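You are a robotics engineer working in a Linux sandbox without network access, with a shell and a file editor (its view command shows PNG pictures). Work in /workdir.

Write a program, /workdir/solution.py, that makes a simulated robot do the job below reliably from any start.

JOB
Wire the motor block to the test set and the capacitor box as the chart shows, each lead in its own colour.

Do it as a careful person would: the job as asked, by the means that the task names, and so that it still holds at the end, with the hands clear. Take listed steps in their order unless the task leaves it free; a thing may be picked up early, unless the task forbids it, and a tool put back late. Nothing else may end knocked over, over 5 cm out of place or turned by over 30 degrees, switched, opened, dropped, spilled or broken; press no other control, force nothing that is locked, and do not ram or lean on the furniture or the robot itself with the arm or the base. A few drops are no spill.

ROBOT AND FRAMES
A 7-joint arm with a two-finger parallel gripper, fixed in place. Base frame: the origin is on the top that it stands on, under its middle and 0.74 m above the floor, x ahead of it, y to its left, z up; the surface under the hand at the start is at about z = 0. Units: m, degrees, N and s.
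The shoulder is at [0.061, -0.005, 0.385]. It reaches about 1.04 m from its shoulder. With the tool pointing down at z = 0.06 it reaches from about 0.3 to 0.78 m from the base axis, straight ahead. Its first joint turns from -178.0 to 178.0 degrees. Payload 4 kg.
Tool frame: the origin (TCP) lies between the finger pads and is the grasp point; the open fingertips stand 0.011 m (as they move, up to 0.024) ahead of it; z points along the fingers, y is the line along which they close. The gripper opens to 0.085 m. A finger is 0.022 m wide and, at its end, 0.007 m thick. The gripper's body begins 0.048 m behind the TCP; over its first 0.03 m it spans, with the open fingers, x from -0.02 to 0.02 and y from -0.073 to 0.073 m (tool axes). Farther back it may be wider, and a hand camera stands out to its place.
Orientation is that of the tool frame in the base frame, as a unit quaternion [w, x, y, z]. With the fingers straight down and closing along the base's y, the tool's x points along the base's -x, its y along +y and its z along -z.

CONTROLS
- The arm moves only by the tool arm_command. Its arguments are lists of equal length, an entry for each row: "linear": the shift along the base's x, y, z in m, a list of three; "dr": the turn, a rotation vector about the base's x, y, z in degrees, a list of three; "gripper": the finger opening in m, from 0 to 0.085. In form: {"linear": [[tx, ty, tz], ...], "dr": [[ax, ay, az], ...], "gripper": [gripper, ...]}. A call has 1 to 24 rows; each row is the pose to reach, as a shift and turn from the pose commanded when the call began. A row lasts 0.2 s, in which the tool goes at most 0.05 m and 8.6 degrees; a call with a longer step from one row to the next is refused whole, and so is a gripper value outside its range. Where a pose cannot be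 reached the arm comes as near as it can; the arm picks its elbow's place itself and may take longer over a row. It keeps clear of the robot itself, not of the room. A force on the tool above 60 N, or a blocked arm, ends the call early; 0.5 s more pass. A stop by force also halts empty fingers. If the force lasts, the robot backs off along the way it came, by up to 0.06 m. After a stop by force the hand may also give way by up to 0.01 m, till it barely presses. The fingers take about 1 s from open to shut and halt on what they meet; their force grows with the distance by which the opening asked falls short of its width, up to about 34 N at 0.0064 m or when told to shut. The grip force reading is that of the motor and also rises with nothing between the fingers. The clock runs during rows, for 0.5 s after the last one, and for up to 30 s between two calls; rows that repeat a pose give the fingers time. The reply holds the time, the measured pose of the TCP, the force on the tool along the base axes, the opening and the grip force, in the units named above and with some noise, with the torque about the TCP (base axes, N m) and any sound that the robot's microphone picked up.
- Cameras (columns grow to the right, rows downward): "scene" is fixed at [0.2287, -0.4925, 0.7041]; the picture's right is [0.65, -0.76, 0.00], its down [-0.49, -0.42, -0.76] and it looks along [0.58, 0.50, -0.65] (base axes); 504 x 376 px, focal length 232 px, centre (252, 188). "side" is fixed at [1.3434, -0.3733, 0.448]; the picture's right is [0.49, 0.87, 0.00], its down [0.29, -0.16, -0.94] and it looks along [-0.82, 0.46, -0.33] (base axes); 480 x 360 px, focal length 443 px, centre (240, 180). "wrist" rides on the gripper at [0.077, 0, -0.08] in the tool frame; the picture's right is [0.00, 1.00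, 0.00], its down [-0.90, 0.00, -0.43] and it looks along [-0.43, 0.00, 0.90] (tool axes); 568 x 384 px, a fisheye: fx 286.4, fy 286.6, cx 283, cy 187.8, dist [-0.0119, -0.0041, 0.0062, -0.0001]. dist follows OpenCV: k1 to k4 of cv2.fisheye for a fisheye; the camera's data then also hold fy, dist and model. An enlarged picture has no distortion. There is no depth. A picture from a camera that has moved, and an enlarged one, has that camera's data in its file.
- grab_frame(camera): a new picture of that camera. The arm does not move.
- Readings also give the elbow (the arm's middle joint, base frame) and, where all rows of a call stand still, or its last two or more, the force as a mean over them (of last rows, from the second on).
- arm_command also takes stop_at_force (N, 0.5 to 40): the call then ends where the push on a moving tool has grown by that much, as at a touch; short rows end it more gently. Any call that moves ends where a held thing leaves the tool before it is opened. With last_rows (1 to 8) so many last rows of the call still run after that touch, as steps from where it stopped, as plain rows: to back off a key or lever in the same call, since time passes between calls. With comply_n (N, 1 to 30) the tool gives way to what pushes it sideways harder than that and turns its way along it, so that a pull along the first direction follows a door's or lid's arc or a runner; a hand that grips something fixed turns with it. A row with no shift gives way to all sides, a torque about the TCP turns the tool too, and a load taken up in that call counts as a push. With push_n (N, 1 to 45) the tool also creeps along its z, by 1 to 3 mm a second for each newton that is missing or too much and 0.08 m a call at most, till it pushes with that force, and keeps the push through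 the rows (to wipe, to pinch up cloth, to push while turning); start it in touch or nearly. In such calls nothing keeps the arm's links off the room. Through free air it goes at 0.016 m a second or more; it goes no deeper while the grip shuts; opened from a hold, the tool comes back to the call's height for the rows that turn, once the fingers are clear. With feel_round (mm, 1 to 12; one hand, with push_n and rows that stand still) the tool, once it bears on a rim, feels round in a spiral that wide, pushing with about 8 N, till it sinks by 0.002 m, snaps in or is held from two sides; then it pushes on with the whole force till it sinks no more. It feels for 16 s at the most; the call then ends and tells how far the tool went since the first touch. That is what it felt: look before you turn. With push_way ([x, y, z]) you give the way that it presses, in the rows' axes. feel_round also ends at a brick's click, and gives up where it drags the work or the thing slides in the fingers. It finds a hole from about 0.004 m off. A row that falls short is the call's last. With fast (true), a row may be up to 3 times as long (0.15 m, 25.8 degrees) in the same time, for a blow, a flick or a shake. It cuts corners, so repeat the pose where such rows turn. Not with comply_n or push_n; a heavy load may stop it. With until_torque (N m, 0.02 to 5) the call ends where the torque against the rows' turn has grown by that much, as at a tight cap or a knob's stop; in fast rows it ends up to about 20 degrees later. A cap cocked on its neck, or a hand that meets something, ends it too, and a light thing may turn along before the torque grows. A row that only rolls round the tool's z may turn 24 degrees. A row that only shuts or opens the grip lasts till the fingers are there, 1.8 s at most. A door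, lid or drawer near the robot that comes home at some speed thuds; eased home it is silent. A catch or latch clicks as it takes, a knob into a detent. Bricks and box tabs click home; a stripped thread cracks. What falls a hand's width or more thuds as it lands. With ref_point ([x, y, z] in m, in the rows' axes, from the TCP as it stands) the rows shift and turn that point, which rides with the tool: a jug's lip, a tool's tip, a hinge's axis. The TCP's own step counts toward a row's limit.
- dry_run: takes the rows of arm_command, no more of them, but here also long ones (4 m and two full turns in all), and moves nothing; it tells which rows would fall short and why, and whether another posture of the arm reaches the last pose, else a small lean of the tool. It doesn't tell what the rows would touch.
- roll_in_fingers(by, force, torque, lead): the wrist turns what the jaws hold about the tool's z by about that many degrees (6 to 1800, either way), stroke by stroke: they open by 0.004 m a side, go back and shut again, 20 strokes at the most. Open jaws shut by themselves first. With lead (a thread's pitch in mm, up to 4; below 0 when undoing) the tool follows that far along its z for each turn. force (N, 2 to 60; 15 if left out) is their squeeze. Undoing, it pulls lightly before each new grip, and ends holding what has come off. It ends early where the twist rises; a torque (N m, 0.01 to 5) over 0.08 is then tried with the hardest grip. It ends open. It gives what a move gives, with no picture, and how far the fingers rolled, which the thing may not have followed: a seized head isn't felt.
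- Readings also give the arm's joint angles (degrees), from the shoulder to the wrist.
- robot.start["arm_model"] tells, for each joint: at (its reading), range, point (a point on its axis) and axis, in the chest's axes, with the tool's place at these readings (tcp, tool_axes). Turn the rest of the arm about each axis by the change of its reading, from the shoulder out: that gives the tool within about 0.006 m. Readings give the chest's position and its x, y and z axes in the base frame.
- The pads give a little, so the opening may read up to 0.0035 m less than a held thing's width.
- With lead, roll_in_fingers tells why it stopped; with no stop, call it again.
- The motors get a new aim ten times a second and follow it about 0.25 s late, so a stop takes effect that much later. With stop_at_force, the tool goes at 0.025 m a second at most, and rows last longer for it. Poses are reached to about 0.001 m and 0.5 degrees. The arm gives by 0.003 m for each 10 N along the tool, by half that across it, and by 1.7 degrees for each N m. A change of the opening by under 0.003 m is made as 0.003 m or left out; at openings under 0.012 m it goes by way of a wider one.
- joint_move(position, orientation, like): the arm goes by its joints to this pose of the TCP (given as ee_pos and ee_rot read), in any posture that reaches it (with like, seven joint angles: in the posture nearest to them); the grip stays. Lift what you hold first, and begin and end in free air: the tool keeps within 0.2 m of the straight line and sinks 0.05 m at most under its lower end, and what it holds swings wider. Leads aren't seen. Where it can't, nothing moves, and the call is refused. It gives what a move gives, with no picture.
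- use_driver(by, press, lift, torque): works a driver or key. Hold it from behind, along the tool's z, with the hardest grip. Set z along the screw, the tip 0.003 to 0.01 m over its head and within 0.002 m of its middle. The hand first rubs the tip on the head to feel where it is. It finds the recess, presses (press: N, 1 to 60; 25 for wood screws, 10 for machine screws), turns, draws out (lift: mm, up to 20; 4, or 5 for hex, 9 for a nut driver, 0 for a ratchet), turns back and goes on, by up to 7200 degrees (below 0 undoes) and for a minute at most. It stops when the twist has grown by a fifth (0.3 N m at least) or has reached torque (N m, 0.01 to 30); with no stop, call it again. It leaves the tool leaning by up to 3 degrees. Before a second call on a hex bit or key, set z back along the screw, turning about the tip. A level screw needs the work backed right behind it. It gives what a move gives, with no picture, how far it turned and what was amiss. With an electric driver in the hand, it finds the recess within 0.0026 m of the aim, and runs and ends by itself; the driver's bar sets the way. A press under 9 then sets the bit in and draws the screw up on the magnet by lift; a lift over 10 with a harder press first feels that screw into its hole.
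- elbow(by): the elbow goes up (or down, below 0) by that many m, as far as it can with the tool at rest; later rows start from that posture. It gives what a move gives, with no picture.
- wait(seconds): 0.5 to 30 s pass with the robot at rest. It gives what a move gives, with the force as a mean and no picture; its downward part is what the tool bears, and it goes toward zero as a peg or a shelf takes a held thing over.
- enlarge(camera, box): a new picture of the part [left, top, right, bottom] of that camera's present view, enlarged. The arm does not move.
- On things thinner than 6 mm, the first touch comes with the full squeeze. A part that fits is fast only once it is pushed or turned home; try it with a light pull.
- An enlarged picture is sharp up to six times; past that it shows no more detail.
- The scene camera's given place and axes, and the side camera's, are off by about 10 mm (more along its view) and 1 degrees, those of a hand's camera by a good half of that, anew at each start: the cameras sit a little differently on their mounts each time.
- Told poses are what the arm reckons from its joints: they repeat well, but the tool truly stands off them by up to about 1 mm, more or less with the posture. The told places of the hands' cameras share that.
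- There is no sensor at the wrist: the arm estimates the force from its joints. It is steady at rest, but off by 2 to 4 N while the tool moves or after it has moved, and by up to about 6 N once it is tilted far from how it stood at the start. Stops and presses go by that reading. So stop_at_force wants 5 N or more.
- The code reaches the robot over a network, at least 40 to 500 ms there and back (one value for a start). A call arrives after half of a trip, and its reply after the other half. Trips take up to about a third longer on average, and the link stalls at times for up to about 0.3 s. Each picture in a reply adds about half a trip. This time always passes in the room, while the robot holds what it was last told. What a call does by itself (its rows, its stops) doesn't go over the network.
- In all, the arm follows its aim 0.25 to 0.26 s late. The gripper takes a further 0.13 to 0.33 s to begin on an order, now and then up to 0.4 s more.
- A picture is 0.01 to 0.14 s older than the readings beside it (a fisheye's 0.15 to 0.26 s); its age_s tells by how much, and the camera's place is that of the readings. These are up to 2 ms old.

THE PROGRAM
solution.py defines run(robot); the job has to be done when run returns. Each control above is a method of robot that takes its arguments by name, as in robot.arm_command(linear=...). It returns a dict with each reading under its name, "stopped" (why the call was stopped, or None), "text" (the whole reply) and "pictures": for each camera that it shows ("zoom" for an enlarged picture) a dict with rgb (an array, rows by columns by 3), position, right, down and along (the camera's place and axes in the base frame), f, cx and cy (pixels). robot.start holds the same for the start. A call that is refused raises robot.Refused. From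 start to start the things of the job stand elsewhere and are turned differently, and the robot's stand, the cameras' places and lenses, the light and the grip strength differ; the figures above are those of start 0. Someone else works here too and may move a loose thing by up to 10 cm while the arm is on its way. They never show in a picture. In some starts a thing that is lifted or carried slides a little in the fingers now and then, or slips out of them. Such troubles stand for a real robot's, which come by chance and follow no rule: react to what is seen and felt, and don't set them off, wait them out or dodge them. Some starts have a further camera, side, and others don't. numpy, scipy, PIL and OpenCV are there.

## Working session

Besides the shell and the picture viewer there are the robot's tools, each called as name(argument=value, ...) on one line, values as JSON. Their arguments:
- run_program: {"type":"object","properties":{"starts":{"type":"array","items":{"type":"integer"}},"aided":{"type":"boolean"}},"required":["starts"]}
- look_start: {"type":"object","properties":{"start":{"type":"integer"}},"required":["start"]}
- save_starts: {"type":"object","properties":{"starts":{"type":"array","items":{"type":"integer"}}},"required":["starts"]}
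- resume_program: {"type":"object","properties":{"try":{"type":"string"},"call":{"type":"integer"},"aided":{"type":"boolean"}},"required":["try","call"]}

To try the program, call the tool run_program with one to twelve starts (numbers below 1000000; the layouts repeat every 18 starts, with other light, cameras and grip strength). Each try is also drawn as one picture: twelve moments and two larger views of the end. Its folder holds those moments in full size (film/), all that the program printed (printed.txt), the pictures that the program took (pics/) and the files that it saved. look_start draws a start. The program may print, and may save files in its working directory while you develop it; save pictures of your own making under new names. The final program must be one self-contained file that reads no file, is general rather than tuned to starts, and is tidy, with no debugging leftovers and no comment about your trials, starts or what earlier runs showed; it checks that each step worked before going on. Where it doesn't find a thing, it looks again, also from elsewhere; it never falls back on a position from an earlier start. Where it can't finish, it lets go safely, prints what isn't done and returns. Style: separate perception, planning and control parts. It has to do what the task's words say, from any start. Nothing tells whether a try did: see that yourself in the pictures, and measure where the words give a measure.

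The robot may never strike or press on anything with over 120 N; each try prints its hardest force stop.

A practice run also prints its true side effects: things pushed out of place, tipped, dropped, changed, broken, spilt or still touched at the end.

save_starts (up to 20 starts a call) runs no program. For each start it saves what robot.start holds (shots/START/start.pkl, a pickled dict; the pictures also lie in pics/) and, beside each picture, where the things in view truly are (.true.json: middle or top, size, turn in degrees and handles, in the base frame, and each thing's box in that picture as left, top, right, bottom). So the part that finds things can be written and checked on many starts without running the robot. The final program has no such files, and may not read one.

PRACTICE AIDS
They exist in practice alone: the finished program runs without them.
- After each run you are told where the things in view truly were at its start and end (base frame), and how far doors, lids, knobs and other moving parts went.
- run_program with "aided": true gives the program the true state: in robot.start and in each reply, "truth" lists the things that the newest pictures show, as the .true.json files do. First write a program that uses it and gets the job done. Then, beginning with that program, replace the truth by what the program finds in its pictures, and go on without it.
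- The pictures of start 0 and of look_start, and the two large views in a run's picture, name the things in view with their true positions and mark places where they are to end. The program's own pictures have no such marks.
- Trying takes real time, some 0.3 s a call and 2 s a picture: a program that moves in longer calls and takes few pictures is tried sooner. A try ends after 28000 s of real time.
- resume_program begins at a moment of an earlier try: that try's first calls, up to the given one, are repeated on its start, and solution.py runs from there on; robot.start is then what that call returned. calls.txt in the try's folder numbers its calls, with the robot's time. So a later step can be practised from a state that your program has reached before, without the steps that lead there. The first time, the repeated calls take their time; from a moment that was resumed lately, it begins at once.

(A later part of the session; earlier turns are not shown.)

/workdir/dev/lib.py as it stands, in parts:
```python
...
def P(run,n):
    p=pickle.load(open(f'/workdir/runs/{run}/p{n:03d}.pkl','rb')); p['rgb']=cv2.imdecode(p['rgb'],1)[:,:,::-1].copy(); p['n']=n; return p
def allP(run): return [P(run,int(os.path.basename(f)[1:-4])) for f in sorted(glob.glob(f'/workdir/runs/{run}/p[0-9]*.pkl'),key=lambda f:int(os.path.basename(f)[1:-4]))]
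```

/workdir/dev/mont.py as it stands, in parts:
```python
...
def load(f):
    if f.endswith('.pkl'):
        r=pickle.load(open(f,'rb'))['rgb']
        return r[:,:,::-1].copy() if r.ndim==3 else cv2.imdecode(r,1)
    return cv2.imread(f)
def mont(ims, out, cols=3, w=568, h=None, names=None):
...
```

```bash
cd /workdir && cat src/*.py
```

```text
import numpy as np
import cv2
from scipy import ndimage
from scipy.optimize import least_squares
from scipy.spatial import cKDTree
from scipy.spatial.transform import Rotation

# ======================================================================
# Geometry
# ======================================================================

UP = np.array([0.0, 0.0, 1.0])


def unit(v):
    v = np.asarray(v, float)
    return v / np.linalg.norm(v, axis=-1, keepdims=True)


def heading(yaw):
    """The level unit vector at this many degrees from the base's x."""
    return np.array([np.cos(np.radians(yaw)), np.sin(np.radians(yaw)), 0.0])


def yaw_of(v):
    return float(np.degrees(np.arctan2(v[1], v[0])))


def wrap(angle):
    return (angle + 180.0) % 360.0 - 180.0


def turn(vector):
    """The matrix of a rotation vector in degrees."""
    return Rotation.from_rotvec(vector, degrees=True).as_matrix()


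def turn_between(old, new):
    return Rotation.from_matrix(new @ old.T).as_rotvec(degrees=True)


def tool_axes(yaw, tilt, lean=0.0):
    """Fingers tilted from straight down toward the heading, then leant about it.

    The camera is on the heading's side. A positive lean takes the wrist to the right.
    """
    ahead, t = heading(yaw), np.radians(tilt)
    z = np.sin(t) * ahead - np.cos(t) * UP
    x = np.cos(t) * ahead + np.sin(t) * UP
    return turn(ahead * lean) @ np.column_stack([x, np.cross(z, x), z])


def fit_circle(points):
    """Centre, radius and residuals of the circle through plane points."""
    mean = points.mean(0)
    p = points - mean
    (a, b, c), *_ = np.linalg.lstsq(np.c_[2 * p, np.ones(len(p))], (p ** 2).sum(1), rcond=None)
    radius = np.sqrt(c + a * a + b * b)
    return mean + [a, b], radius, np.hypot(p[:, 0] - a, p[:, 1] - b) - radius


class View:
    """A picture with its camera. `mount` corrects the told place: a shift and a turn."""

    def __init__(self, picture, mount=np.zeros(6)):
        self.picture = picture
        self.rgb = picture["rgb"]
        told = np.column_stack([picture["right"], picture["down"], picture["along"]])
        self.position = np.asarray(picture["position"]) + told @ mount[:3]
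        self.axes = told @ turn(mount[3:])
        self.focal = np.array([picture["f"], picture.get("fy", picture["f"])])
        self.centre = np.array([picture["cx"], picture["cy"]]) - 0.5
        self.fisheye = picture["dist"] if picture.get("model") == "fisheye" else None
        self.size = np.array(self.rgb.shape[1::-1])

    def _stretch(self, angle):
        return np.polyval([*self.fisheye[::-1], 1.0], angle ** 2)

    def pixels(self, points):
        local = (np.asarray(points) - self.position) @ self.axes
        if self.fisheye is None:
            plane = local[..., :2] / np.maximum(local[..., 2:], 1e-6)
        else:
            off = np.maximum(np.linalg.norm(local[..., :2], axis=-1, keepdims=True), 1e-12)
            angle = np.arctan2(off, local[..., 2:])
            plane = local[..., :2] / off * angle * self._stretch(np.minimum(angle, 1.3))
        return plane * self.focal + self.centre

    def rays(self, pixels):
        plane = (np.asarray(pixels, float) - self.centre) / self.focal
        if self.fisheye is not None:
            off = np.maximum(np.linalg.norm(plane, axis=-1, keepdims=True), 1e-12)
            angle = off
            for _ in range(4):
                angle = off / self._stretch(angle)
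            plane = plane / off * np.tan(angle)
        return unit(np.concatenate([plane, np.ones_like(plane[..., :1])], -1) @ self.axes.T)

    def on_plane(self, pixels, point, normal):
        rays = self.rays(pixels)
        return self.position + rays * (((point - self.position) @ normal) / (rays @ normal))[..., None]

    def shows(self, points, margin=0):
        pixels = self.pixels(points)
        return np.all((pixels >= margin) & (pixels <= self.size - 1 - margin), axis=-1)

    def sample(self, points, image=None):
        """The picture's values at a two-dimensional array of points in space."""
        image = self.rgb if image is None else image
        pixels = np.clip(self.pixels(points), -1e4, 1e4).astype(np.float32)
        return cv2.remap(image.astype(np.float32), pixels[..., 0], pixels[..., 1],
                         cv2.INTER_LINEAR, borderMode=cv2.BORDER_REPLICATE)

    def grey(self, blur=0.8):
        return cv2.GaussianBlur(self.rgb.astype(np.float32).mean(2), (0, 0), blur)


# ======================================================================
# Perception: sockets and chart
# ======================================================================

COLLAR_RADIUS = 0.008
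BOXES = ([0, 1, 2, 3], [4, 5, 6, 7], [8, 9])
PAD_HALF_WIDTH, PAD_REAR, PAD_TIP = 0.011, -0.0115, 0.023


def steepest(profiles):
    """For each row, the fractional index and the size of its largest value."""
    rows = np.arange(len(profiles))
    k = profiles[:, 1:-1].argmax(1) + 1
    before, peak, after = profiles[rows, k - 1], profiles[rows, k], profiles[rows, k + 1]
    return k + np.clip(0.5 * (before - after) / np.minimum(before - 2 * peak + after, -1e-9), -1, 1), peak


def trace_collar(view, grey, centre, radius, inward, span=0.3):
    """Fits a socket's round collar on an upright face, from a close guess.

    Gives its centre and radius, or None where there is no clean circle.
    """
    basis = np.array([np.cross(inward, UP), UP])
    angles = np.linspace(0, 2 * np.pi, 72, endpoint=False)
    spokes = np.c_[np.cos(angles), np.sin(angles)]
    for width in (span, 0.2):
        steps = radius * np.linspace(1 - width, 1 + width, 41)
        values = view.sample(centre + (spokes[:, None] * steps[:, None]) @ basis, grey)
        contrast = np.median(values[:, -1] - values[:, 0])
        if abs(contrast) < 12:
            return None
        index, _ = steepest(np.sign(contrast) * ndimage.gaussian_filter1d(values, 2.0, axis=1, order=1))
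        edge = spokes * np.interp(index, np.arange(len(steps)), steps)[:, None]
        good = np.ones(len(edge), bool)
        for _ in range(5):
            shift, fitted, _ = fit_circle(edge[good])
            misses = np.abs(np.linalg.norm(edge - shift, axis=1) - fitted)
            good = misses < max(2.5 * np.median(misses), 0.01 * fitted)
        centre, radius = centre + shift @ basis, fitted
    return (centre, radius) if np.percentile(misses, 70) < 0.035 * radius else None


def find_collars(view, point, inward):
    """All even discs with a dark hole, as (centre, radius) on the upright plane through point."""
    grey = view.grey()
    basis = np.array([np.cross(inward, UP), UP])
    angles = np.linspace(0, 2 * np.pi, 24, endpoint=False)
    spokes = np.c_[np.cos(angles), np.sin(angles)] @ basis
    found = []
    for level in np.geomspace(30, 200, 18):
        contours, _ = cv2.findContours((grey > level).astype(np.uint8), cv2.RETR_LIST, cv2.CHAIN_APPROX_NONE)
        for contour in contours:
            if not 28 < len(contour) < 500:
                continue
            outline = (view.on_plane(contour[:, 0], point, inward) - point) @ basis.T
            middle, radius, misses = fit_circle(outline)
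            if misses.std() > 0.11 * radius or np.linalg.norm(outline.mean(0) - middle) > 0.2 * radius:
                continue
            centre = point + middle @ basis
            if any(np.linalg.norm(centre - c) < r and radius < 1.4 * r for c, r in found):
                continue
            collar = trace_collar(view, grey, centre, radius, inward)
            if collar is None:
                continue
            centre, radius = collar
            hole, disc, face = view.sample(centre + radius * np.array([0.08, 0.68, 1.35])[:, None, None] * spokes, grey)
            contrast = abs(disc.mean() - face.mean())
            if max(disc.std(), face.std()) < 0.25 * contrast and hole.mean() < max(disc.mean(), face.mean()) - 0.4 * contrast:
                found = [(c, r) for c, r in found if np.linalg.norm(centre - c) > radius] + [collar]
    return found


def socket_row(collars, inward):
    """The largest level row of like collars, from left to right."""
    best = []
    for centre, radius in collars:
        row = []
        for c, r in collars:
            level = abs(c[2] - centre[2]) < radius + 0.03 * np.linalg.norm(c - centre)
            if level and 0.8 < r / radius < 1.25 and all(np.linalg.norm(c - d) > 2 * r for d, _ in row):
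                row.append((c, r))
        best = max(best, row, key=len)
    return sorted(best, key=lambda collar: collar[0] @ np.cross(inward, UP))


def pad_corners(view, position, axes, opening):
    """The rear corners of the light strips on the finger pads: where they are, and their pixels."""
    across, along = np.arange(-0.026, 0.026, 5e-5), np.arange(-0.024, 0.008, 5e-5)
    flank = position + PAD_HALF_WIDTH * axes[:, 0]
    grey = view.sample(flank + across[:, None] * axes[:, 1] + along[:, None, None] * axes[:, 2], view.grey())
    edges = np.array([-0.007, -0.00193, 0.00193, 0.007])
    edges += np.sign(edges) * opening / 2
    slope = ndimage.gaussian_filter1d(grey[along > -0.001].mean(0), 2, order=1)
    scales, shifts = np.meshgrid(np.arange(0.88, 1.12, 0.001), np.arange(-0.006, 0.006, 2e-5))
    trials = (scales[..., None] * edges + shifts[..., None]).reshape(-1, 4)
    steps = np.interp(trials, across, slope) * [1, -1, 1, -1]
    best = np.argmax(steps.mean(1) + steps.min(1))
    seen = trials[best]
    strips = np.abs(across[:, None] - seen.reshape(2, 2).mean(1)).min(1) < 0.0015
    index, size = steepest(ndimage.gaussian_filter1d(grey[:, strips].mean(1), 2, order=1)[None])
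    if min(steps[best].min(), size[0]) < 1.0:
        return None
    rear = np.interp(index[0], np.arange(len(along)), along)
    return (flank + edges[:, None] * axes[:, 1] + PAD_REAR * axes[:, 2],
            view.pixels(flank + seen[:, None] * axes[:, 1] + rear * axes[:, 2]))


def adjust(sightings, sockets, pads=None):
    """Solves for the hand camera's mount and the sockets' places together.

    A sighting is a picture with a dict from socket number to pixel; `pads` is a
    picture with known points and their pixels. The sockets lie near one level line.
    """
    def off_rays(picture, mount, points, pixels):
        view = View(picture, mount)
        off = np.cross(points - view.position, view.rays(pixels))
        return np.r_[(off - off.mean(0)).ravel() / 0.00004, off.mean(0) / 0.0003]

    def misses(values):
        mount, places = values[:6], values[6:].reshape(-1, 3)
        rows = [mount[:3] / 0.01, mount[3:], (places - sockets).ravel() / 0.05]
        rows += [off_rays(picture, mount, places[list(seen)], list(seen.values())) for picture, seen in sightings]
        rows.append(np.cross(places - places.mean(0), unit((places[-1] - places[0]) * [1, 1, 0])).ravel() / 0.001)
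        if pads:
            rows += [off_rays(pads[0], mount, *pads[1:])] * 4
        return np.concatenate(rows)

    scale = np.r_[[0.001] * 3, [0.2] * 3, [0.001] * sockets.size]
    fit = least_squares(misses, np.r_[np.zeros(6), sockets.ravel()], x_scale=scale, loss="soft_l1", max_nfev=30)
    note("adjust", fit.cost, fit.x[:6], "\n", fit.x[6:].reshape(-1, 3).T)
    return fit.x[:6], fit.x[6:].reshape(-1, 3)


# ======================================================================
# Control: the arm and its camera
# ======================================================================

CAMERA_IN_TOOL = np.array([0.077, 0.0, -0.08])
CAMERA_SLANT = 25.5
MAX_ROWS = 24


class Arm:
    """Moves through absolute poses and takes calibrated pictures.

    The arm is springy, so the commanded pose (`aim`) is kept apart from the measured one.
    """

    def __init__(self, robot):
        self.robot = robot
        self.reading = robot.start
        self.aim = self.position, self.axes
        self.opening = 0.085
        self.mount = np.zeros(6)
        self.lens = robot.start["pictures"]["wrist"]
        self.perches = []
        self._note_perch(self.lens)

    @property
    def position(self):
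        return np.array(self.reading["ee_pos"])

    @property
    def axes(self):
        return Rotation.from_quat(np.roll(self.reading["ee_rot"], -1)).as_matrix()

    @property
    def gap(self):
        return self.reading["finger_gap"]

    @property
    def force(self):
        return np.array(self.reading.get("mean force", self.reading["ft_force"]))

    def _rows(self, poses):
        position, axes = self.aim
        return dict(linear=[(p - position).tolist() for p, _ in poses],
                    dr=[turn_between(axes, a).tolist() for _, a in poses],
                    gripper=[float(self.opening)] * len(poses))

    def follow(self, poses, step=0.04, swing=8.0, settle=0, **options):
        """Goes through poses (position, axes) in straight pieces; true if nothing ended it early."""
        dense = [self.aim]
        for goal, goal_axes in poses:
            position, axes = dense[-1]
            shift, twist = goal - position, turn_between(axes, goal_axes)
            count = int(max(np.linalg.norm(shift) / step, np.linalg.norm(twist) / swing)) + 1
            dense += [(position + shift * f, turn(twist * f) @ axes) for f in np.arange(1, count + 1) / count]
        dense = dense[1:] + dense[-1:] * settle
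        for first in range(0, len(dense), MAX_ROWS):
            batch = dense[first:first + MAX_ROWS]
            self.reading = self.robot.arm_command(**self._rows(batch), **options)
            if self.reading["stopped"] or "out of reach" in self.reading["text"]:
                self.aim = self.position, self.axes
                return False
            self.aim = batch[-1]
        return True

    def can_follow(self, poses):
        return "fall short" not in self.robot.dry_run(**self._rows(poses))["text"]

    def move(self, position, axes, **options):
        return self.follow([(np.asarray(position, float), axes)], **options)

    def shift(self, by, **options):
        return self.move(self.aim[0] + by, self.aim[1], **options)

    def grip(self, opening):
        self.opening = opening
        self.shift(np.zeros(3), settle=2)

    def repose(self, position, axes, like):
        """Goes by the joints into the posture nearest to `like`; true if it did."""
        try:
            self.reading = self.robot.joint_move(
                position=[float(v) for v in position], like=[float(v) for v in like],
                orientation=np.roll(Rotation.from_matrix(axes).as_quat(), 1).tolist())
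        except self.robot.Refused:
            return False
        arrived = not self.reading["stopped"] and np.linalg.norm(self.position - position) < 0.005
        self.aim = (np.asarray(position, float), axes) if arrived else (self.position, self.axes)
        return arrived

    def _note_perch(self, picture):
        told = [picture["right"], picture["down"], picture["along"], picture["position"] - self.position]
        self.perches.append(np.array(told) @ self.axes)

    def _placed(self, picture, position, axes):
        right, down, along, offset = np.median(self.perches, axis=0) @ axes.T
        return View({**picture, "right": right, "down": down, "along": along, "position": position + offset},
                    self.mount)

    def camera(self):
        """The hand camera where it now stands, with no new picture."""
        return self._placed(self.lens, self.position, self.axes)

    def in_tool(self, view):
        """The same picture with its camera given in the tool's frame."""
        return self._placed(view.picture, np.zeros(3), np.eye(3))

    def look(self, points=None):
        """A picture from the hand: the whole, or enlarged about these points."""
        if points is None:
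            picture = self.robot.grab_frame(camera="wrist")["pictures"]["wrist"]
        else:
            camera = self.camera()
            pixels = np.clip(camera.pixels(points), 4, camera.size - 5)
            box = [int(v) for v in np.r_[pixels.min(0) - 4, pixels.max(0) + 4]]
            picture = self.robot.enlarge(camera="wrist", box=box)["pictures"]["zoom"]
        self._note_perch(picture)
        return View(picture, self.mount)


def viewpoint(target, distance, yaw, elevation, spin=0.0):
    """The tool's pose that aims the hand camera at a target from so many degrees above it."""
    sight = np.cos(np.radians(elevation)) * heading(yaw) - np.sin(np.radians(elevation)) * UP
    axes = turn(sight * spin) @ tool_axes(yaw, 90 - elevation + CAMERA_SLANT)
    return target - distance * sight - axes @ CAMERA_IN_TOOL, axes


def around(points, reach):
    """The points, each spread by this much along all three axes."""
    return (np.atleast_2d(points)[:, None] + reach * np.vstack([np.eye(3), -np.eye(3)])).reshape(-1, 3)


# ======================================================================
# Control: getting to know the bench
# ======================================================================

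class Unfinished(Exception):
    """The job cannot go on."""


def home_posture(side):
    """Joint angles with the elbow out to the open side and the wrist far from its limits."""
    return np.array([-52, 42, -25, 85, -15, 80, 130]) * [side, 1, side, 1, side, 1, side]


def scout_sockets(arm, side, back):
    """Looks to one side of the base from high up; the ten sockets roughly, or None."""
    inward, yaw = np.array([0.0, side, 0.0]), 90.0 * side
    arm.shift(UP * max(0.0, 0.42 - arm.position[2]), step=0.04)
    station, axes = np.array([0.47, -side * back, 0.42]), tool_axes(yaw, 40)
    if not (arm.repose(station, axes, home_posture(side)) or arm.move(station, axes)):
        return None
    arm.move(station - 0.11 * UP, tool_axes(yaw, 55), settle=2)
    eye, collars = arm.camera().position, []
    for along in (-0.27, -0.09, 0.09, 0.27):
        view = arm.look(around(eye + 0.28 * inward + [along, 0, -0.37], 0.13))
        collars += find_collars(view, eye + 0.3 * inward, inward)
    row = socket_row(collars, inward)
    note("scout", len(collars), len(row))
    if len(row) != 10:
        return None
    scale = COLLAR_RADIUS / np.mean([radius for _, radius in row])
    return np.array([eye + (centre - eye) * scale for centre, _ in row])


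def survey_sockets(arm, sockets, side):
    """Views the boxes from several angles, which fixes the sockets and calibrates the camera."""
    inward, yaw = np.array([0.0, side, 0.0]), 90.0 * side
    far, middle, near = sorted(BOXES, key=lambda box: -sockets[box[0], 0])
    sightings = []
    for box, swing, elevation, spin in [
            (near, 0, 68, 0), (near, 0, 42, 0), (middle, 0, 38, 0), (middle, 0, 55, 30), (middle, 0, 68, 0),
            (middle, 0, 55, -30), (middle, -35, 45, 0), (far, -25, 42, 0), (far, -20, 68, 0)]:
        target = sockets[box].mean(0)
        arm.move(*viewpoint(target, 0.25, yaw + side * swing, elevation, spin), settle=2)
        view = arm.look(around(sockets[box], 0.035))
        row = np.array([centre for centre, _ in socket_row(find_collars(view, target, inward), inward)])
        seen = {int(np.linalg.norm(sockets - centre, axis=1).argmin()): view.pixels(centre) for centre in row}
        note("view", box, list(seen))
        if set(box) <= set(seen):
            sightings.append((view.picture, seen))
    if any(sum(number in seen for _, seen in sightings) < 2 for number in range(len(sockets))):
        return None
    arm.mount, sockets = adjust(sightings, sockets)
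    arm.opening = 0.02
    for tilt in (45, 60, 30):
        arm.move(sockets[middle].mean(0) - 0.18 * inward + 0.18 * UP, tool_axes(yaw, tilt), settle=3)
        view = arm.look(around(arm.position + PAD_HALF_WIDTH * arm.axes[:, 0], 0.021))
        pads = pad_corners(view, arm.position, arm.axes, arm.opening)
        if pads:
            arm.mount, sockets = adjust(sightings, sockets, (view.picture, *pads))
            break
    return sockets


def locate_sockets(arm):
    """The ten sockets from left to right. The side that the scene camera faces is tried first."""
    first = 1.0 if arm.robot.start["pictures"]["scene"]["along"][1] > 0 else -1.0
    for side, back in [(first, 0.2), (first, 0.1), (first, 0.3), (-first, 0.2), (-first, 0.1), (-first, 0.3)]:
        sockets = scout_sockets(arm, side, back)
        if sockets is not None:
            note(sockets.T)
            sockets = survey_sockets(arm, sockets, side)
        if sockets is not None:
            return sockets
    raise Unfinished("the ten sockets were not found")
```

```bash
cd /workdir && cat dev/e6.py dev/dbg.py dev/lib.py dev/e4.py dev/mont.py; nproc; free -g
```

```text
def run(robot):
    arm = Arm(robot)
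    arm.grip(0.024)
    v = View(robot.start['pictures']['side']); px = v.pixels(around(arm.position + [0, 0, 0.1], 0.14))
    if v.shows(arm.position + [0, 0, 0.1]):
        px = np.clip(px, 0, v.size); robot.enlarge(camera='side', box=[int(x) for x in np.r_[px.min(0), px.max(0)]])
    arm.opening = 0.085
    S = locate_sockets(arm); _pk.dump((arm.mount, S, robot.n), open('cal.pkl', 'wb'))
    inward = unit(np.cross(UP, S[-1] - S[0])); right = np.cross(inward, UP); yaw = yaw_of(inward)
    arm.opening = 0.085
    T = S[-1] + 0.08 * right + 0.2 * inward + 0.1 * UP
    arm.move(*viewpoint(T, 0.5, yaw - 20, 30), settle=2); arm.look(); arm.look(around(T, 0.26))
    O = S.mean(0) * [1, 1, 0]
    for x, a, b in ((0.27, 0.03, 0.39), (0.49, 0.33, 0.67), (0.68, 0.61, 0.99)):
        arm.move(*viewpoint(np.array([x, O[1], 0]) - 0.12 * inward, 0.34, yaw, 102), settle=2)
        arm.look([np.array([u, O[1], 0]) - d * inward for u in (a, b) for d in (-0.04, 0.12, 0.28)])
    arm.opening = 0.04
    robot.grab_frame(camera='side'); TT = robot.truth
    k = 0
    for t in sorted([t for t in TT if 'plug' in t['name']], key=lambda t: -t['centre'][0]):
        Pc = np.array(t['centre'])
        E = min([np.array(c) for l in TT if l['name'] == t['name'].replace('plug', 'lead') for c in l['corners']] or [Pc + 1], key=lambda c: np.linalg.norm(c - Pc))
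        if (O - Pc) @ inward < 0.065 or Pc[0] < 0.6: continue
        d = unit((Pc - E) * [1, 1, 0]); R = tool_axes(yaw_of(d), 45)
        G = Pc * [1, 1, 0] - 0.0076 * d + 0.0015 * UP - R @ [-0.011, 0, 0.023]
        if k == 0: arm.move(G + 0.15 * UP, R)
        arm.move(G + 0.05 * UP - 0.04 * inward, R, settle=2); arm.look(around(Pc, 0.045))
        arm.move(G + 0.05 * UP, R, settle=2); arm.look(around(Pc, 0.045))
        k += 1
        arm.opening = 0.085

# ---- development only: logs every call and keeps every picture ----
import pickle as _pk, builtins as _bi
np.set_printoptions(precision=4, suppress=True, linewidth=170)
_log = open('log.txt', 'w')
def note(*a):
    _bi.print(*a, file=_log); _log.flush()
class _Spy:
    def __init__(s, r):
        s._r = r; s.start = r.start; s.Refused = r.Refused; s.n = 0; s.last = r.start; s.truth = r.start.get('truth'); s.pics = {}
    def __getattr__(s, name):
        fn = getattr(s._r, name)
        def call(**kw):
            s.n += 1
            try: rep = fn(**kw)
            except s.Refused as e:
                note(f'  [{s.n}] {name} REFUSED {e}'); raise
            if rep.get('truth'): s.truth = rep['truth']
            if 'ee_pos' in rep:
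                s.last = rep
                extra = [l for l in rep['text'].split('\n') if l.split(':')[0] not in ('t','ee_pos','ee_rot','ft_force','ft_torque','finger_gap','finger_force','joint angles','elbow','chest position','chest axes','mean force',"joints allow a turn about the tool's z of")]
                note(f"  [{s.n}] {name[:5]} t={rep['t']} p={rep['ee_pos']} F={rep.get('mean force', rep['ft_force'])} g={rep['finger_gap']} q={[int(v) for v in rep['joint angles']]}", *extra, 'STOP ' + str(rep['stopped']) if rep['stopped'] else '')
            elif name == 'dry_run': note(f'  [{s.n}] dry', rep['text'][:300].replace('\n', ' | '))
            if name in ('enlarge', 'grab_frame'):
                pic = dict(list(rep['pictures'].values())[0]); pic.update(ee_pos=s.last['ee_pos'], ee_rot=s.last['ee_rot'], gap=s.last['finger_gap'], truth=rep.get('truth'), box=kw.get('box'))
                list(rep['pictures'].values())[0]['n'] = s.n
                pic['rgb'] = cv2.imencode('.jpg', pic['rgb'][:, :, ::-1], [cv2.IMWRITE_JPEG_QUALITY, 98, cv2.IMWRITE_JPEG_SAMPLING_FACTOR, cv2.IMWRITE_JPEG_SAMPLING_FACTOR_444])[1]
                _pk.dump(pic, open(f'p{s.n:03d}.pkl', 'wb')); note(f'  [{s.n}] pic')
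            return rep
        return call
_run = run
def run(robot):
    import traceback
    try: _run(_Spy(robot))
    except Exception:
        note(traceback.format_exc()); raise
import pickle,time,glob,os,sys
for _f in sorted(glob.glob('/workdir/src/*.py')): exec(compile(open(_f).read(),_f,'exec'))
np.set_printoptions(precision=4,suppress=True,linewidth=170)
sys.path.insert(0,'/workdir/dev')
from mont import mont
note=print
def P(run,n):
    p=pickle.load(open(f'/workdir/runs/{run}/p{n:03d}.pkl','rb')); p['rgb']=cv2.imdecode(p['rgb'],1)[:,:,::-1].copy(); p['n']=n; return p
def allP(run): return [P(run,int(os.path.basename(f)[1:-4])) for f in sorted(glob.glob(f'/workdir/runs/{run}/p[0-9]*.pkl'),key=lambda f:int(os.path.basename(f)[1:-4]))]
def true_plug(robot, colour, far):
    T = robot.truth
    P = sorted([np.array(t['centre']) for t in T if t['name'] == colour + ' test plug'], key=lambda c: c[0])[-1 if far else 0]
    E = min([np.array(c) for t in T if t['name'] == colour + ' test lead' for c in t['corners']], key=lambda c: np.linalg.norm(c - P))
    return P, unit((P - E) * [1, 1, 0])
def sidepic(robot, point, half=45):
    v = View(robot.start['pictures']['side']); c = v.pixels(point)
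    robot.enlarge(camera='side', box=[int(x) for x in np.r_[c - [half, half * .75], c + [half, half * .75]]])
def do(robot, arm, colour, far, S, inward):
    yaw = yaw_of(inward); robot.grab_frame(camera='side')
    P, d = true_plug(robot, colour, far); note(colour, P, d)
    R = tool_axes(yaw_of(d), 45)
    front = P + 0.012 * d; front[2] = 0.0065
    G = front - 0.0196 * d + [0, 0, 0.0015 - 0.0065] - R @ [-0.011, 0, 0.023]
    arm.opening = 0.03
    arm.move(G + 0.1 * UP, R); arm.move(G + 0.04 * UP, R, settle=2); arm.look(around(P, 0.032))
    arm.move(G, R, step=0.015, settle=1); arm.look(around(P, 0.032))
    arm.grip(0); tip = arm.axes.T @ (front + 0.016 * d - arm.position); note('tip', tip, arm.reading['finger_force'])
    arm.look(around(P, 0.032)); sidepic(robot, P)
    arm.shift(0.05 * UP)
    RI = tool_axes(yaw, 45); H = S - RI @ tip
    arm.move(H - 0.05 * inward + 0.03 * UP, RI, step=0.025, swing=6)
    arm.move(H - 0.004 * inward, RI, step=0.015, settle=2)
    arm.look(around(S - 0.02 * inward, 0.032)); sidepic(robot, S); note(robot.truth and [t for t in robot.truth if t['name'] == colour + ' test plug'])
    for i in range(12):
        arm.shift(0.002 * inward, settle=3)
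        if arm.force @ inward < -30: break
    arm.look(around(S - 0.02 * inward, 0.032)); sidepic(robot, S); note([t for t in robot.truth if t['name'] == colour + ' test plug'])
    arm.shift(-0.003 * inward, settle=3)
    arm.grip(0.03)
    arm.shift(0.04 * UP - 0.01 * inward, settle=1)
    arm.look(around(S - 0.02 * inward, 0.032)); note([t for t in robot.truth if t['name'] == colour + ' test plug'])
    arm.shift(0.08 * UP - 0.08 * inward, settle=1); arm.look()
def run(robot):
    arm = Arm(robot)
    S = locate_sockets(arm); _pk.dump((arm.mount, S), open('cal.pkl', 'wb'))
    inward = unit(np.cross(UP, S[-1] - S[0]))
    do(robot, arm, 'red', True, S[8], inward)
    do(robot, arm, 'red', False, S[3], inward)
import sys, pickle, numpy as np, cv2, os
def load(f):
    if f.endswith('.pkl'):
        r=pickle.load(open(f,'rb'))['rgb']
        return r[:,:,::-1].copy() if r.ndim==3 else cv2.imdecode(r,1)
    return cv2.imread(f)
def mont(ims, out, cols=3, w=568, h=None, names=None):
    h = h or max(int(im.shape[0]*w/im.shape[1]) for im in ims)
    T=[]
    for i,im in enumerate(ims):
        s=min(w/im.shape[1],h/im.shape[0]); r=cv2.resize(im,(int(im.shape[1]*s),int(im.shape[0]*s)),interpolation=cv2.INTER_AREA if s<1 else cv2.INTER_CUBIC)
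        t=np.zeros((h,w,3),np.uint8); t[:r.shape[0],:r.shape[1]]=r
        if names: cv2.putText(t,names[i],(3,14),0,0.5,(0,0,0),3); cv2.putText(t,names[i],(3,14),0,0.5,(0,255,255),1)
        T.append(t)
    while len(T)%cols: T.append(np.zeros((h,w,3),np.uint8))
    cv2.imwrite(out,np.vstack([np.hstack(T[i:i+cols]) for i in range(0,len(T),cols)]))
if __name__=='__main__':
    cols,w=int(sys.argv[1]),int(sys.argv[2]); fs=sys.argv[3:]
    mont([load(f) for f in fs],'/workdir/tmp/m.png',cols,w,names=[os.path.basename(f) for f in fs])
2
               total        used        free      shared  buff/cache   available
Mem:               3           0           3           0           0           3
Swap:              0           0           0
```

```bash
cd /workdir && grep -B3 -A1 STOP runs/008_start16/log.txt | cut -c1-260; ls runs/008_start16; cat > /tmp/a.py <<'E'
exec(open('/workdir/dev/lib.py').read())
for s in (1,16):
    run=f'008_start{s}'
    m,S,n=pickle.load(open(f'/workdir/runs/{run}/cal.pkl','rb'))
    ps=[p for p in allP(run) if p['n']>n]
    print([ (p['n'],p['rgb'].shape) for p in ps])
    mont([p['rgb'][:,:,::-1] for p in ps[:12]],f'/workdir/tmp/m{s}.png',4,450,450,[str(p['n']) for p in ps])
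E
python3 /tmp/a.py
```

```text
  [1] arm_c t=2.1 p=[0.4976, -0.2384, 0.3021] F=[1.35, -15.39, 2.47] g=0.0269 q=[-9, 31, 30, 86, -16, 65, -137] 
  [2] pic
  [3] arm_c t=3.8 p=[0.4997, -0.2306, 0.3198] F=[-0.2, -0.8, 0.5] g=0.0725 q=[-9, 30, 30, 84, -16, 68, -137] stops so far: 1, the hardest at 60 N stopped in row 3: the force on the tool passed its limit at 60 N (the readings are from after the stop); the comma
  [4] joint t=8.1 p=[0.4702, 0.2002, 0.4199] F=[-0.8, -1.2, -0.5] g=0.0403 q=[62, 41, 40, 62, 10, 102, -115] stops so far: 1, the hardest at 60 N 
cal.pkl
calls.txt
film
film.png
log.txt
p002.pkl
p006.pkl
p007.pkl
p008.pkl
p009.pkl
p011.pkl
p013.pkl
p015.pkl
p017.pkl
p019.pkl
p021.pkl
p023.pkl
p025.pkl
p027.pkl
p029.pkl
p031.pkl
p032.pkl
p034.pkl
p036.pkl
p038.pkl
p039.pkl
p042.pkl
p044.pkl
p046.pkl
p048.pkl
p050.pkl
p052.pkl
p054.pkl
p056.pkl
pics
printed.txt
solution.py
[(31, (384, 568, 3)), (32, (568, 568, 3)), (34, (568, 568, 3)), (36, (568, 568, 3)), (38, (568, 568, 3)), (39, (360, 480, 3)), (42, (568, 568, 3)), (44, (568, 568, 3)), (46, (568, 568, 3)), (48, (568, 568, 3)), (50, (568, 568, 3)), (52, (568, 568, 3))]
[(31, (384, 568, 3)), (32, (568, 568, 3)), (34, (568, 568, 3)), (36, (568, 568, 3)), (38, (568, 568, 3)), (39, (360, 480, 3)), (42, (568, 568, 3)), (44, (568, 568, 3)), (46, (568, 568, 3)), (48, (568, 568, 3)), (50, (568, 568, 3)), (52, (568, 568, 3)), (54, (568, 568, 3)), (56, (568, 568, 3))]
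```

View /workdir/tmp/m16.png

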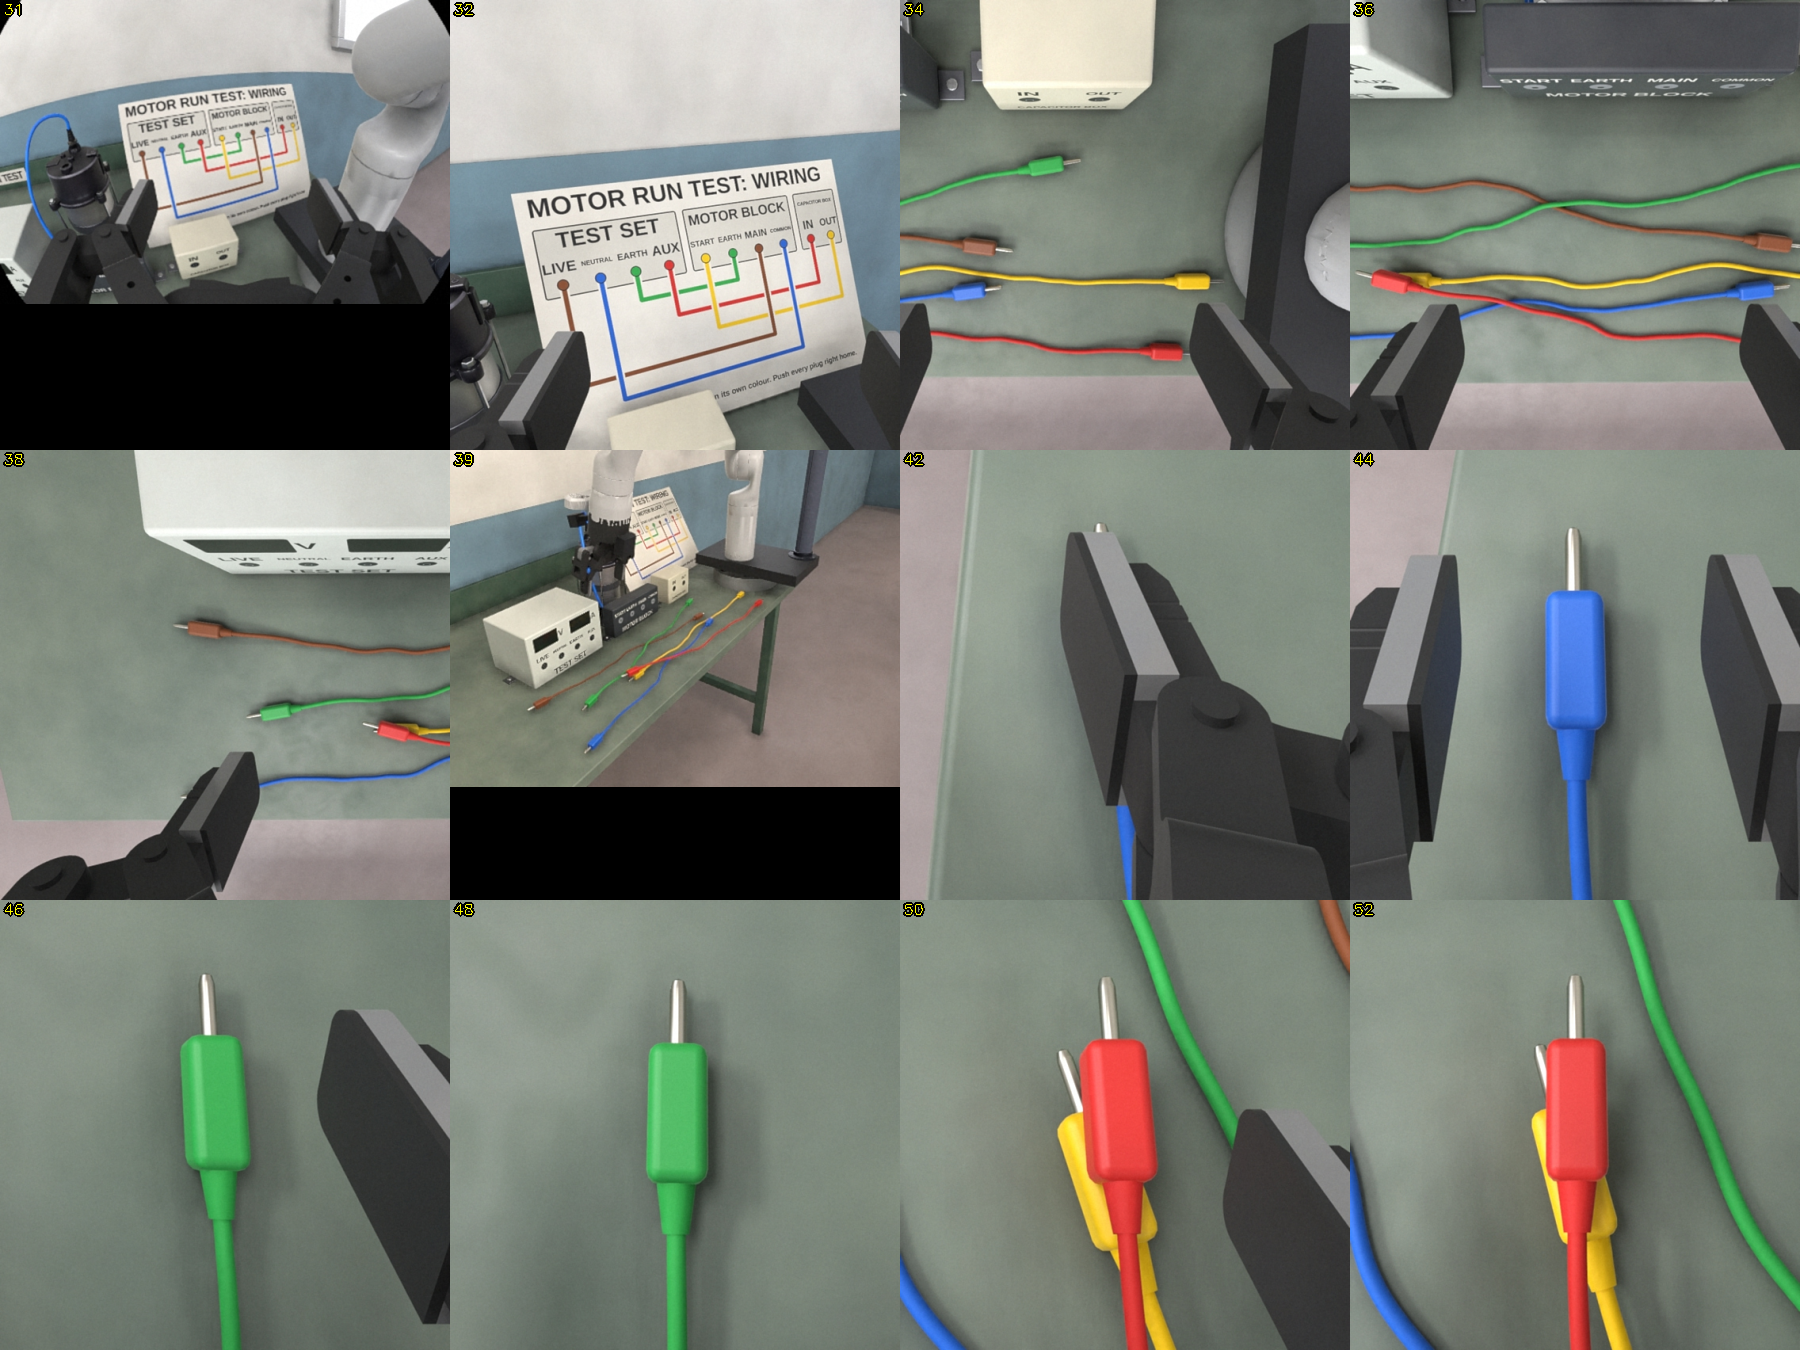

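```bash
cd /workdir && python3 dev/mont.py 3 600 runs/008_start16/p002.pkl shots/16/pics/*wrist.png shots/16/pics/*scene.png; for s in $(seq 0 17); do python3 -c "
import pickle;s=pickle.load(open('shots/$s/start.pkl','rb'));print($s,s['ee_pos'],s['ee_rot'],list(s['pictures']))"; done
```

```text
0 [0.4416, 0.249, 0.3824] [0.0, 0.001, 1.0, 0.0] ['scene', 'wrist', 'side']
1 [0.4533, 0.1905, 0.318] [0.0, -0.001, 1.0, 0.001] ['scene', 'wrist', 'side']
2 [0.5238, 0.0809, 0.2831] [0.001, -0.002, 1.0, -0.001] ['scene', 'wrist', 'side']
3 [0.4566, -0.2141, 0.3573] [0.0, 0.0, 1.0, 0.0] ['scene', 'wrist', 'side']
4 [0.3169, 0.2919, 0.3412] [-0.001, 0.002, 1.0, -0.001] ['scene', 'wrist', 'side']
5 [0.3108, 0.3385, 0.3124] [0.001, 0.0, 1.0, 0.0] ['scene', 'wrist', 'side']
6 [0.3834, 0.168, 0.2844] [0.0, 0.001, 1.0, 0.0] ['scene', 'wrist', 'side']
7 [0.411, -0.3555, 0.3229] [0.0, 0.0, 1.0, 0.0] ['scene', 'wrist', 'side']
8 [0.5095, -0.2551, 0.2732] [-0.001, 0.001, 1.0, 0.0] ['scene', 'wrist', 'side']
9 [0.5406, -0.0223, 0.3801] [0.0, 0.0, 1.0, 0.0] ['scene', 'wrist', 'side']
10 [0.4496, -0.337, 0.3496] [0.0, 0.0, 1.0, 0.0] ['scene', 'wrist', 'side']
11 [0.4859, 0.2437, 0.3239] [0.0, 0.0, 1.0, 0.0] ['scene', 'wrist', 'side']
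12 [0.5071, 0.1948, 0.3247] [0.0, 0.0, 1.0, 0.0] ['scene', 'wrist', 'side']
13 [0.5261, 0.1854, 0.331] [0.0, 0.0, 1.0, 0.0] ['scene', 'wrist', 'side']
14 [0.4546, -0.2971, 0.3759] [-0.001, -0.001, 1.0, 0.001] ['scene', 'wrist', 'side']
15 [0.5219, -0.1501, 0.2881] [0.0, 0.0, 1.0, 0.0] ['scene', 'wrist', 'side']
16 [0.4978, -0.2226, 0.2981] [-0.001, -0.001, 1.0, 0.003] ['scene', 'wrist', 'side']
17 [0.501, -0.1253, 0.3574] [0.0, -0.001, 1.0, 0.0] ['scene', 'wrist', 'side']
```

View /workdir/tmp/m.png

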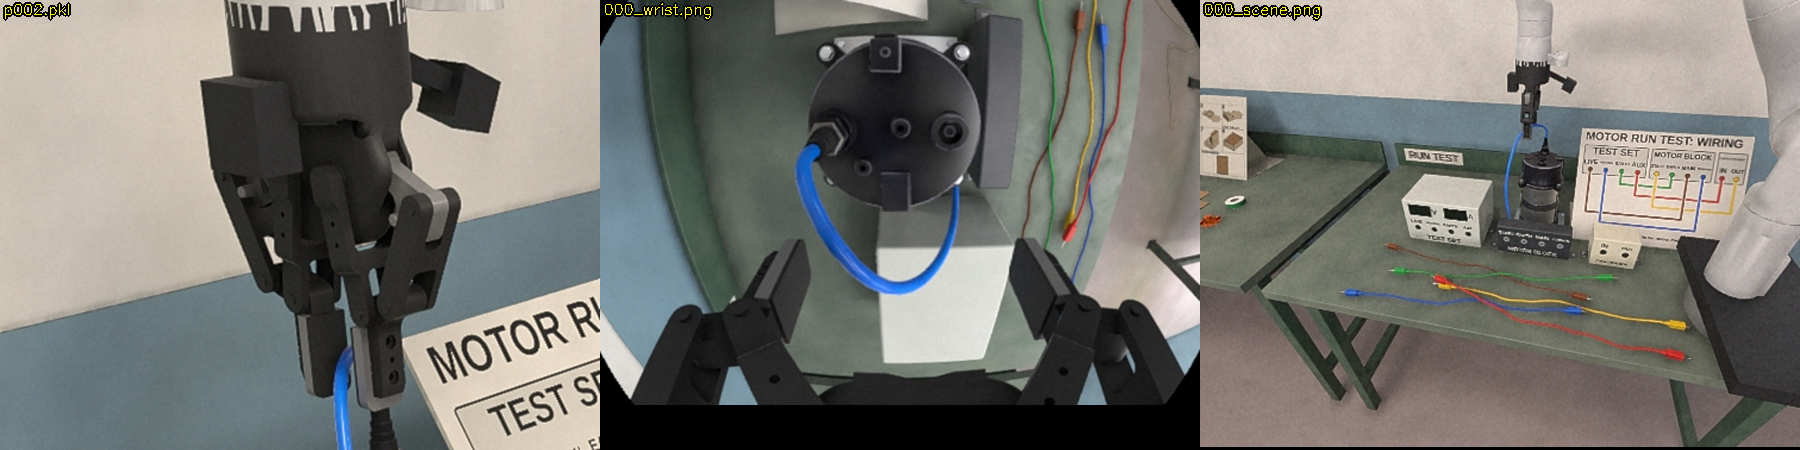

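```bash
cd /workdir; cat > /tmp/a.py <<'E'
exec(open('/workdir/dev/lib.py').read())
ims=[];names=[]
for s in (1,2,4,5,6,9,10,11,12,14,15,16):
    run=f'008_start{s}'
    m,S,n=pickle.load(open(f'/workdir/runs/{run}/cal.pkl','rb'))
    ps=[p for p in allP(run) if p['n']<=n and abs(p['gap']-0.02)<0.002]
    ims.append(ps[0]['rgb'][:,:,::-1]); names.append(f"{s} {ps[0]['gap']}")
    print(s,m,ps[0]['f'],[p['gap'] for p in ps])
for n in (35,40,54): ims.append(P('005_start0',n)['rgb'][:,:,::-1]); names.append(str(n))
mont(ims,'/workdir/tmp/m.png',5,380,380,names)
E
python3 /tmp/a.py
```

```text
1 [ 0.0048 -0.0031 -0.0034 -0.3936 -0.0056 -0.4226] 1071.4 [0.0196]
2 [ 0.0045  0.0064  0.0109  0.2937  0.6219 -0.2305] 1069.5 [0.0201, 0.0201, 0.0201]
4 [ 0.004  -0.0034  0.0027  0.4793 -0.2339  0.0551] 1110.7 [0.0199]
5 [ 0.0033  0.006  -0.0048  0.1053 -0.3408 -0.116 ] 1212.9 [0.0195]
6 [ 0.0046 -0.0106  0.0005 -0.252   0.4761 -0.5584] 950.6 [0.0199]
9 [ 0.0026 -0.0032 -0.0039 -0.3413 -0.1065 -0.2249] 1080.7 [0.0205]
10 [ 0.001  -0.0078 -0.0011 -1.0459  0.0809  0.7671] 1076.0 [0.0196]
11 [-0.0035 -0.0079  0.0049  0.0993  0.6325 -0.269 ] 1183.9 [0.0199]
12 [ 0.0011  0.0033 -0.0148  0.3958 -0.2594  0.3797] 1145.6 [0.02]
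14 [-0.0024  0.0041  0.0254 -0.3119 -0.5388 -0.3422] 889.9 [0.0205, 0.0205, 0.0205]
15 [-0.0009 -0.0029 -0.0009 -0.2913  0.2844  0.3933] 1060.3 [0.0198]
16 [-0.0052  0.0046 -0.0036  0.1583  0.0673 -0.0948] 1158.5 [0.0204]
```

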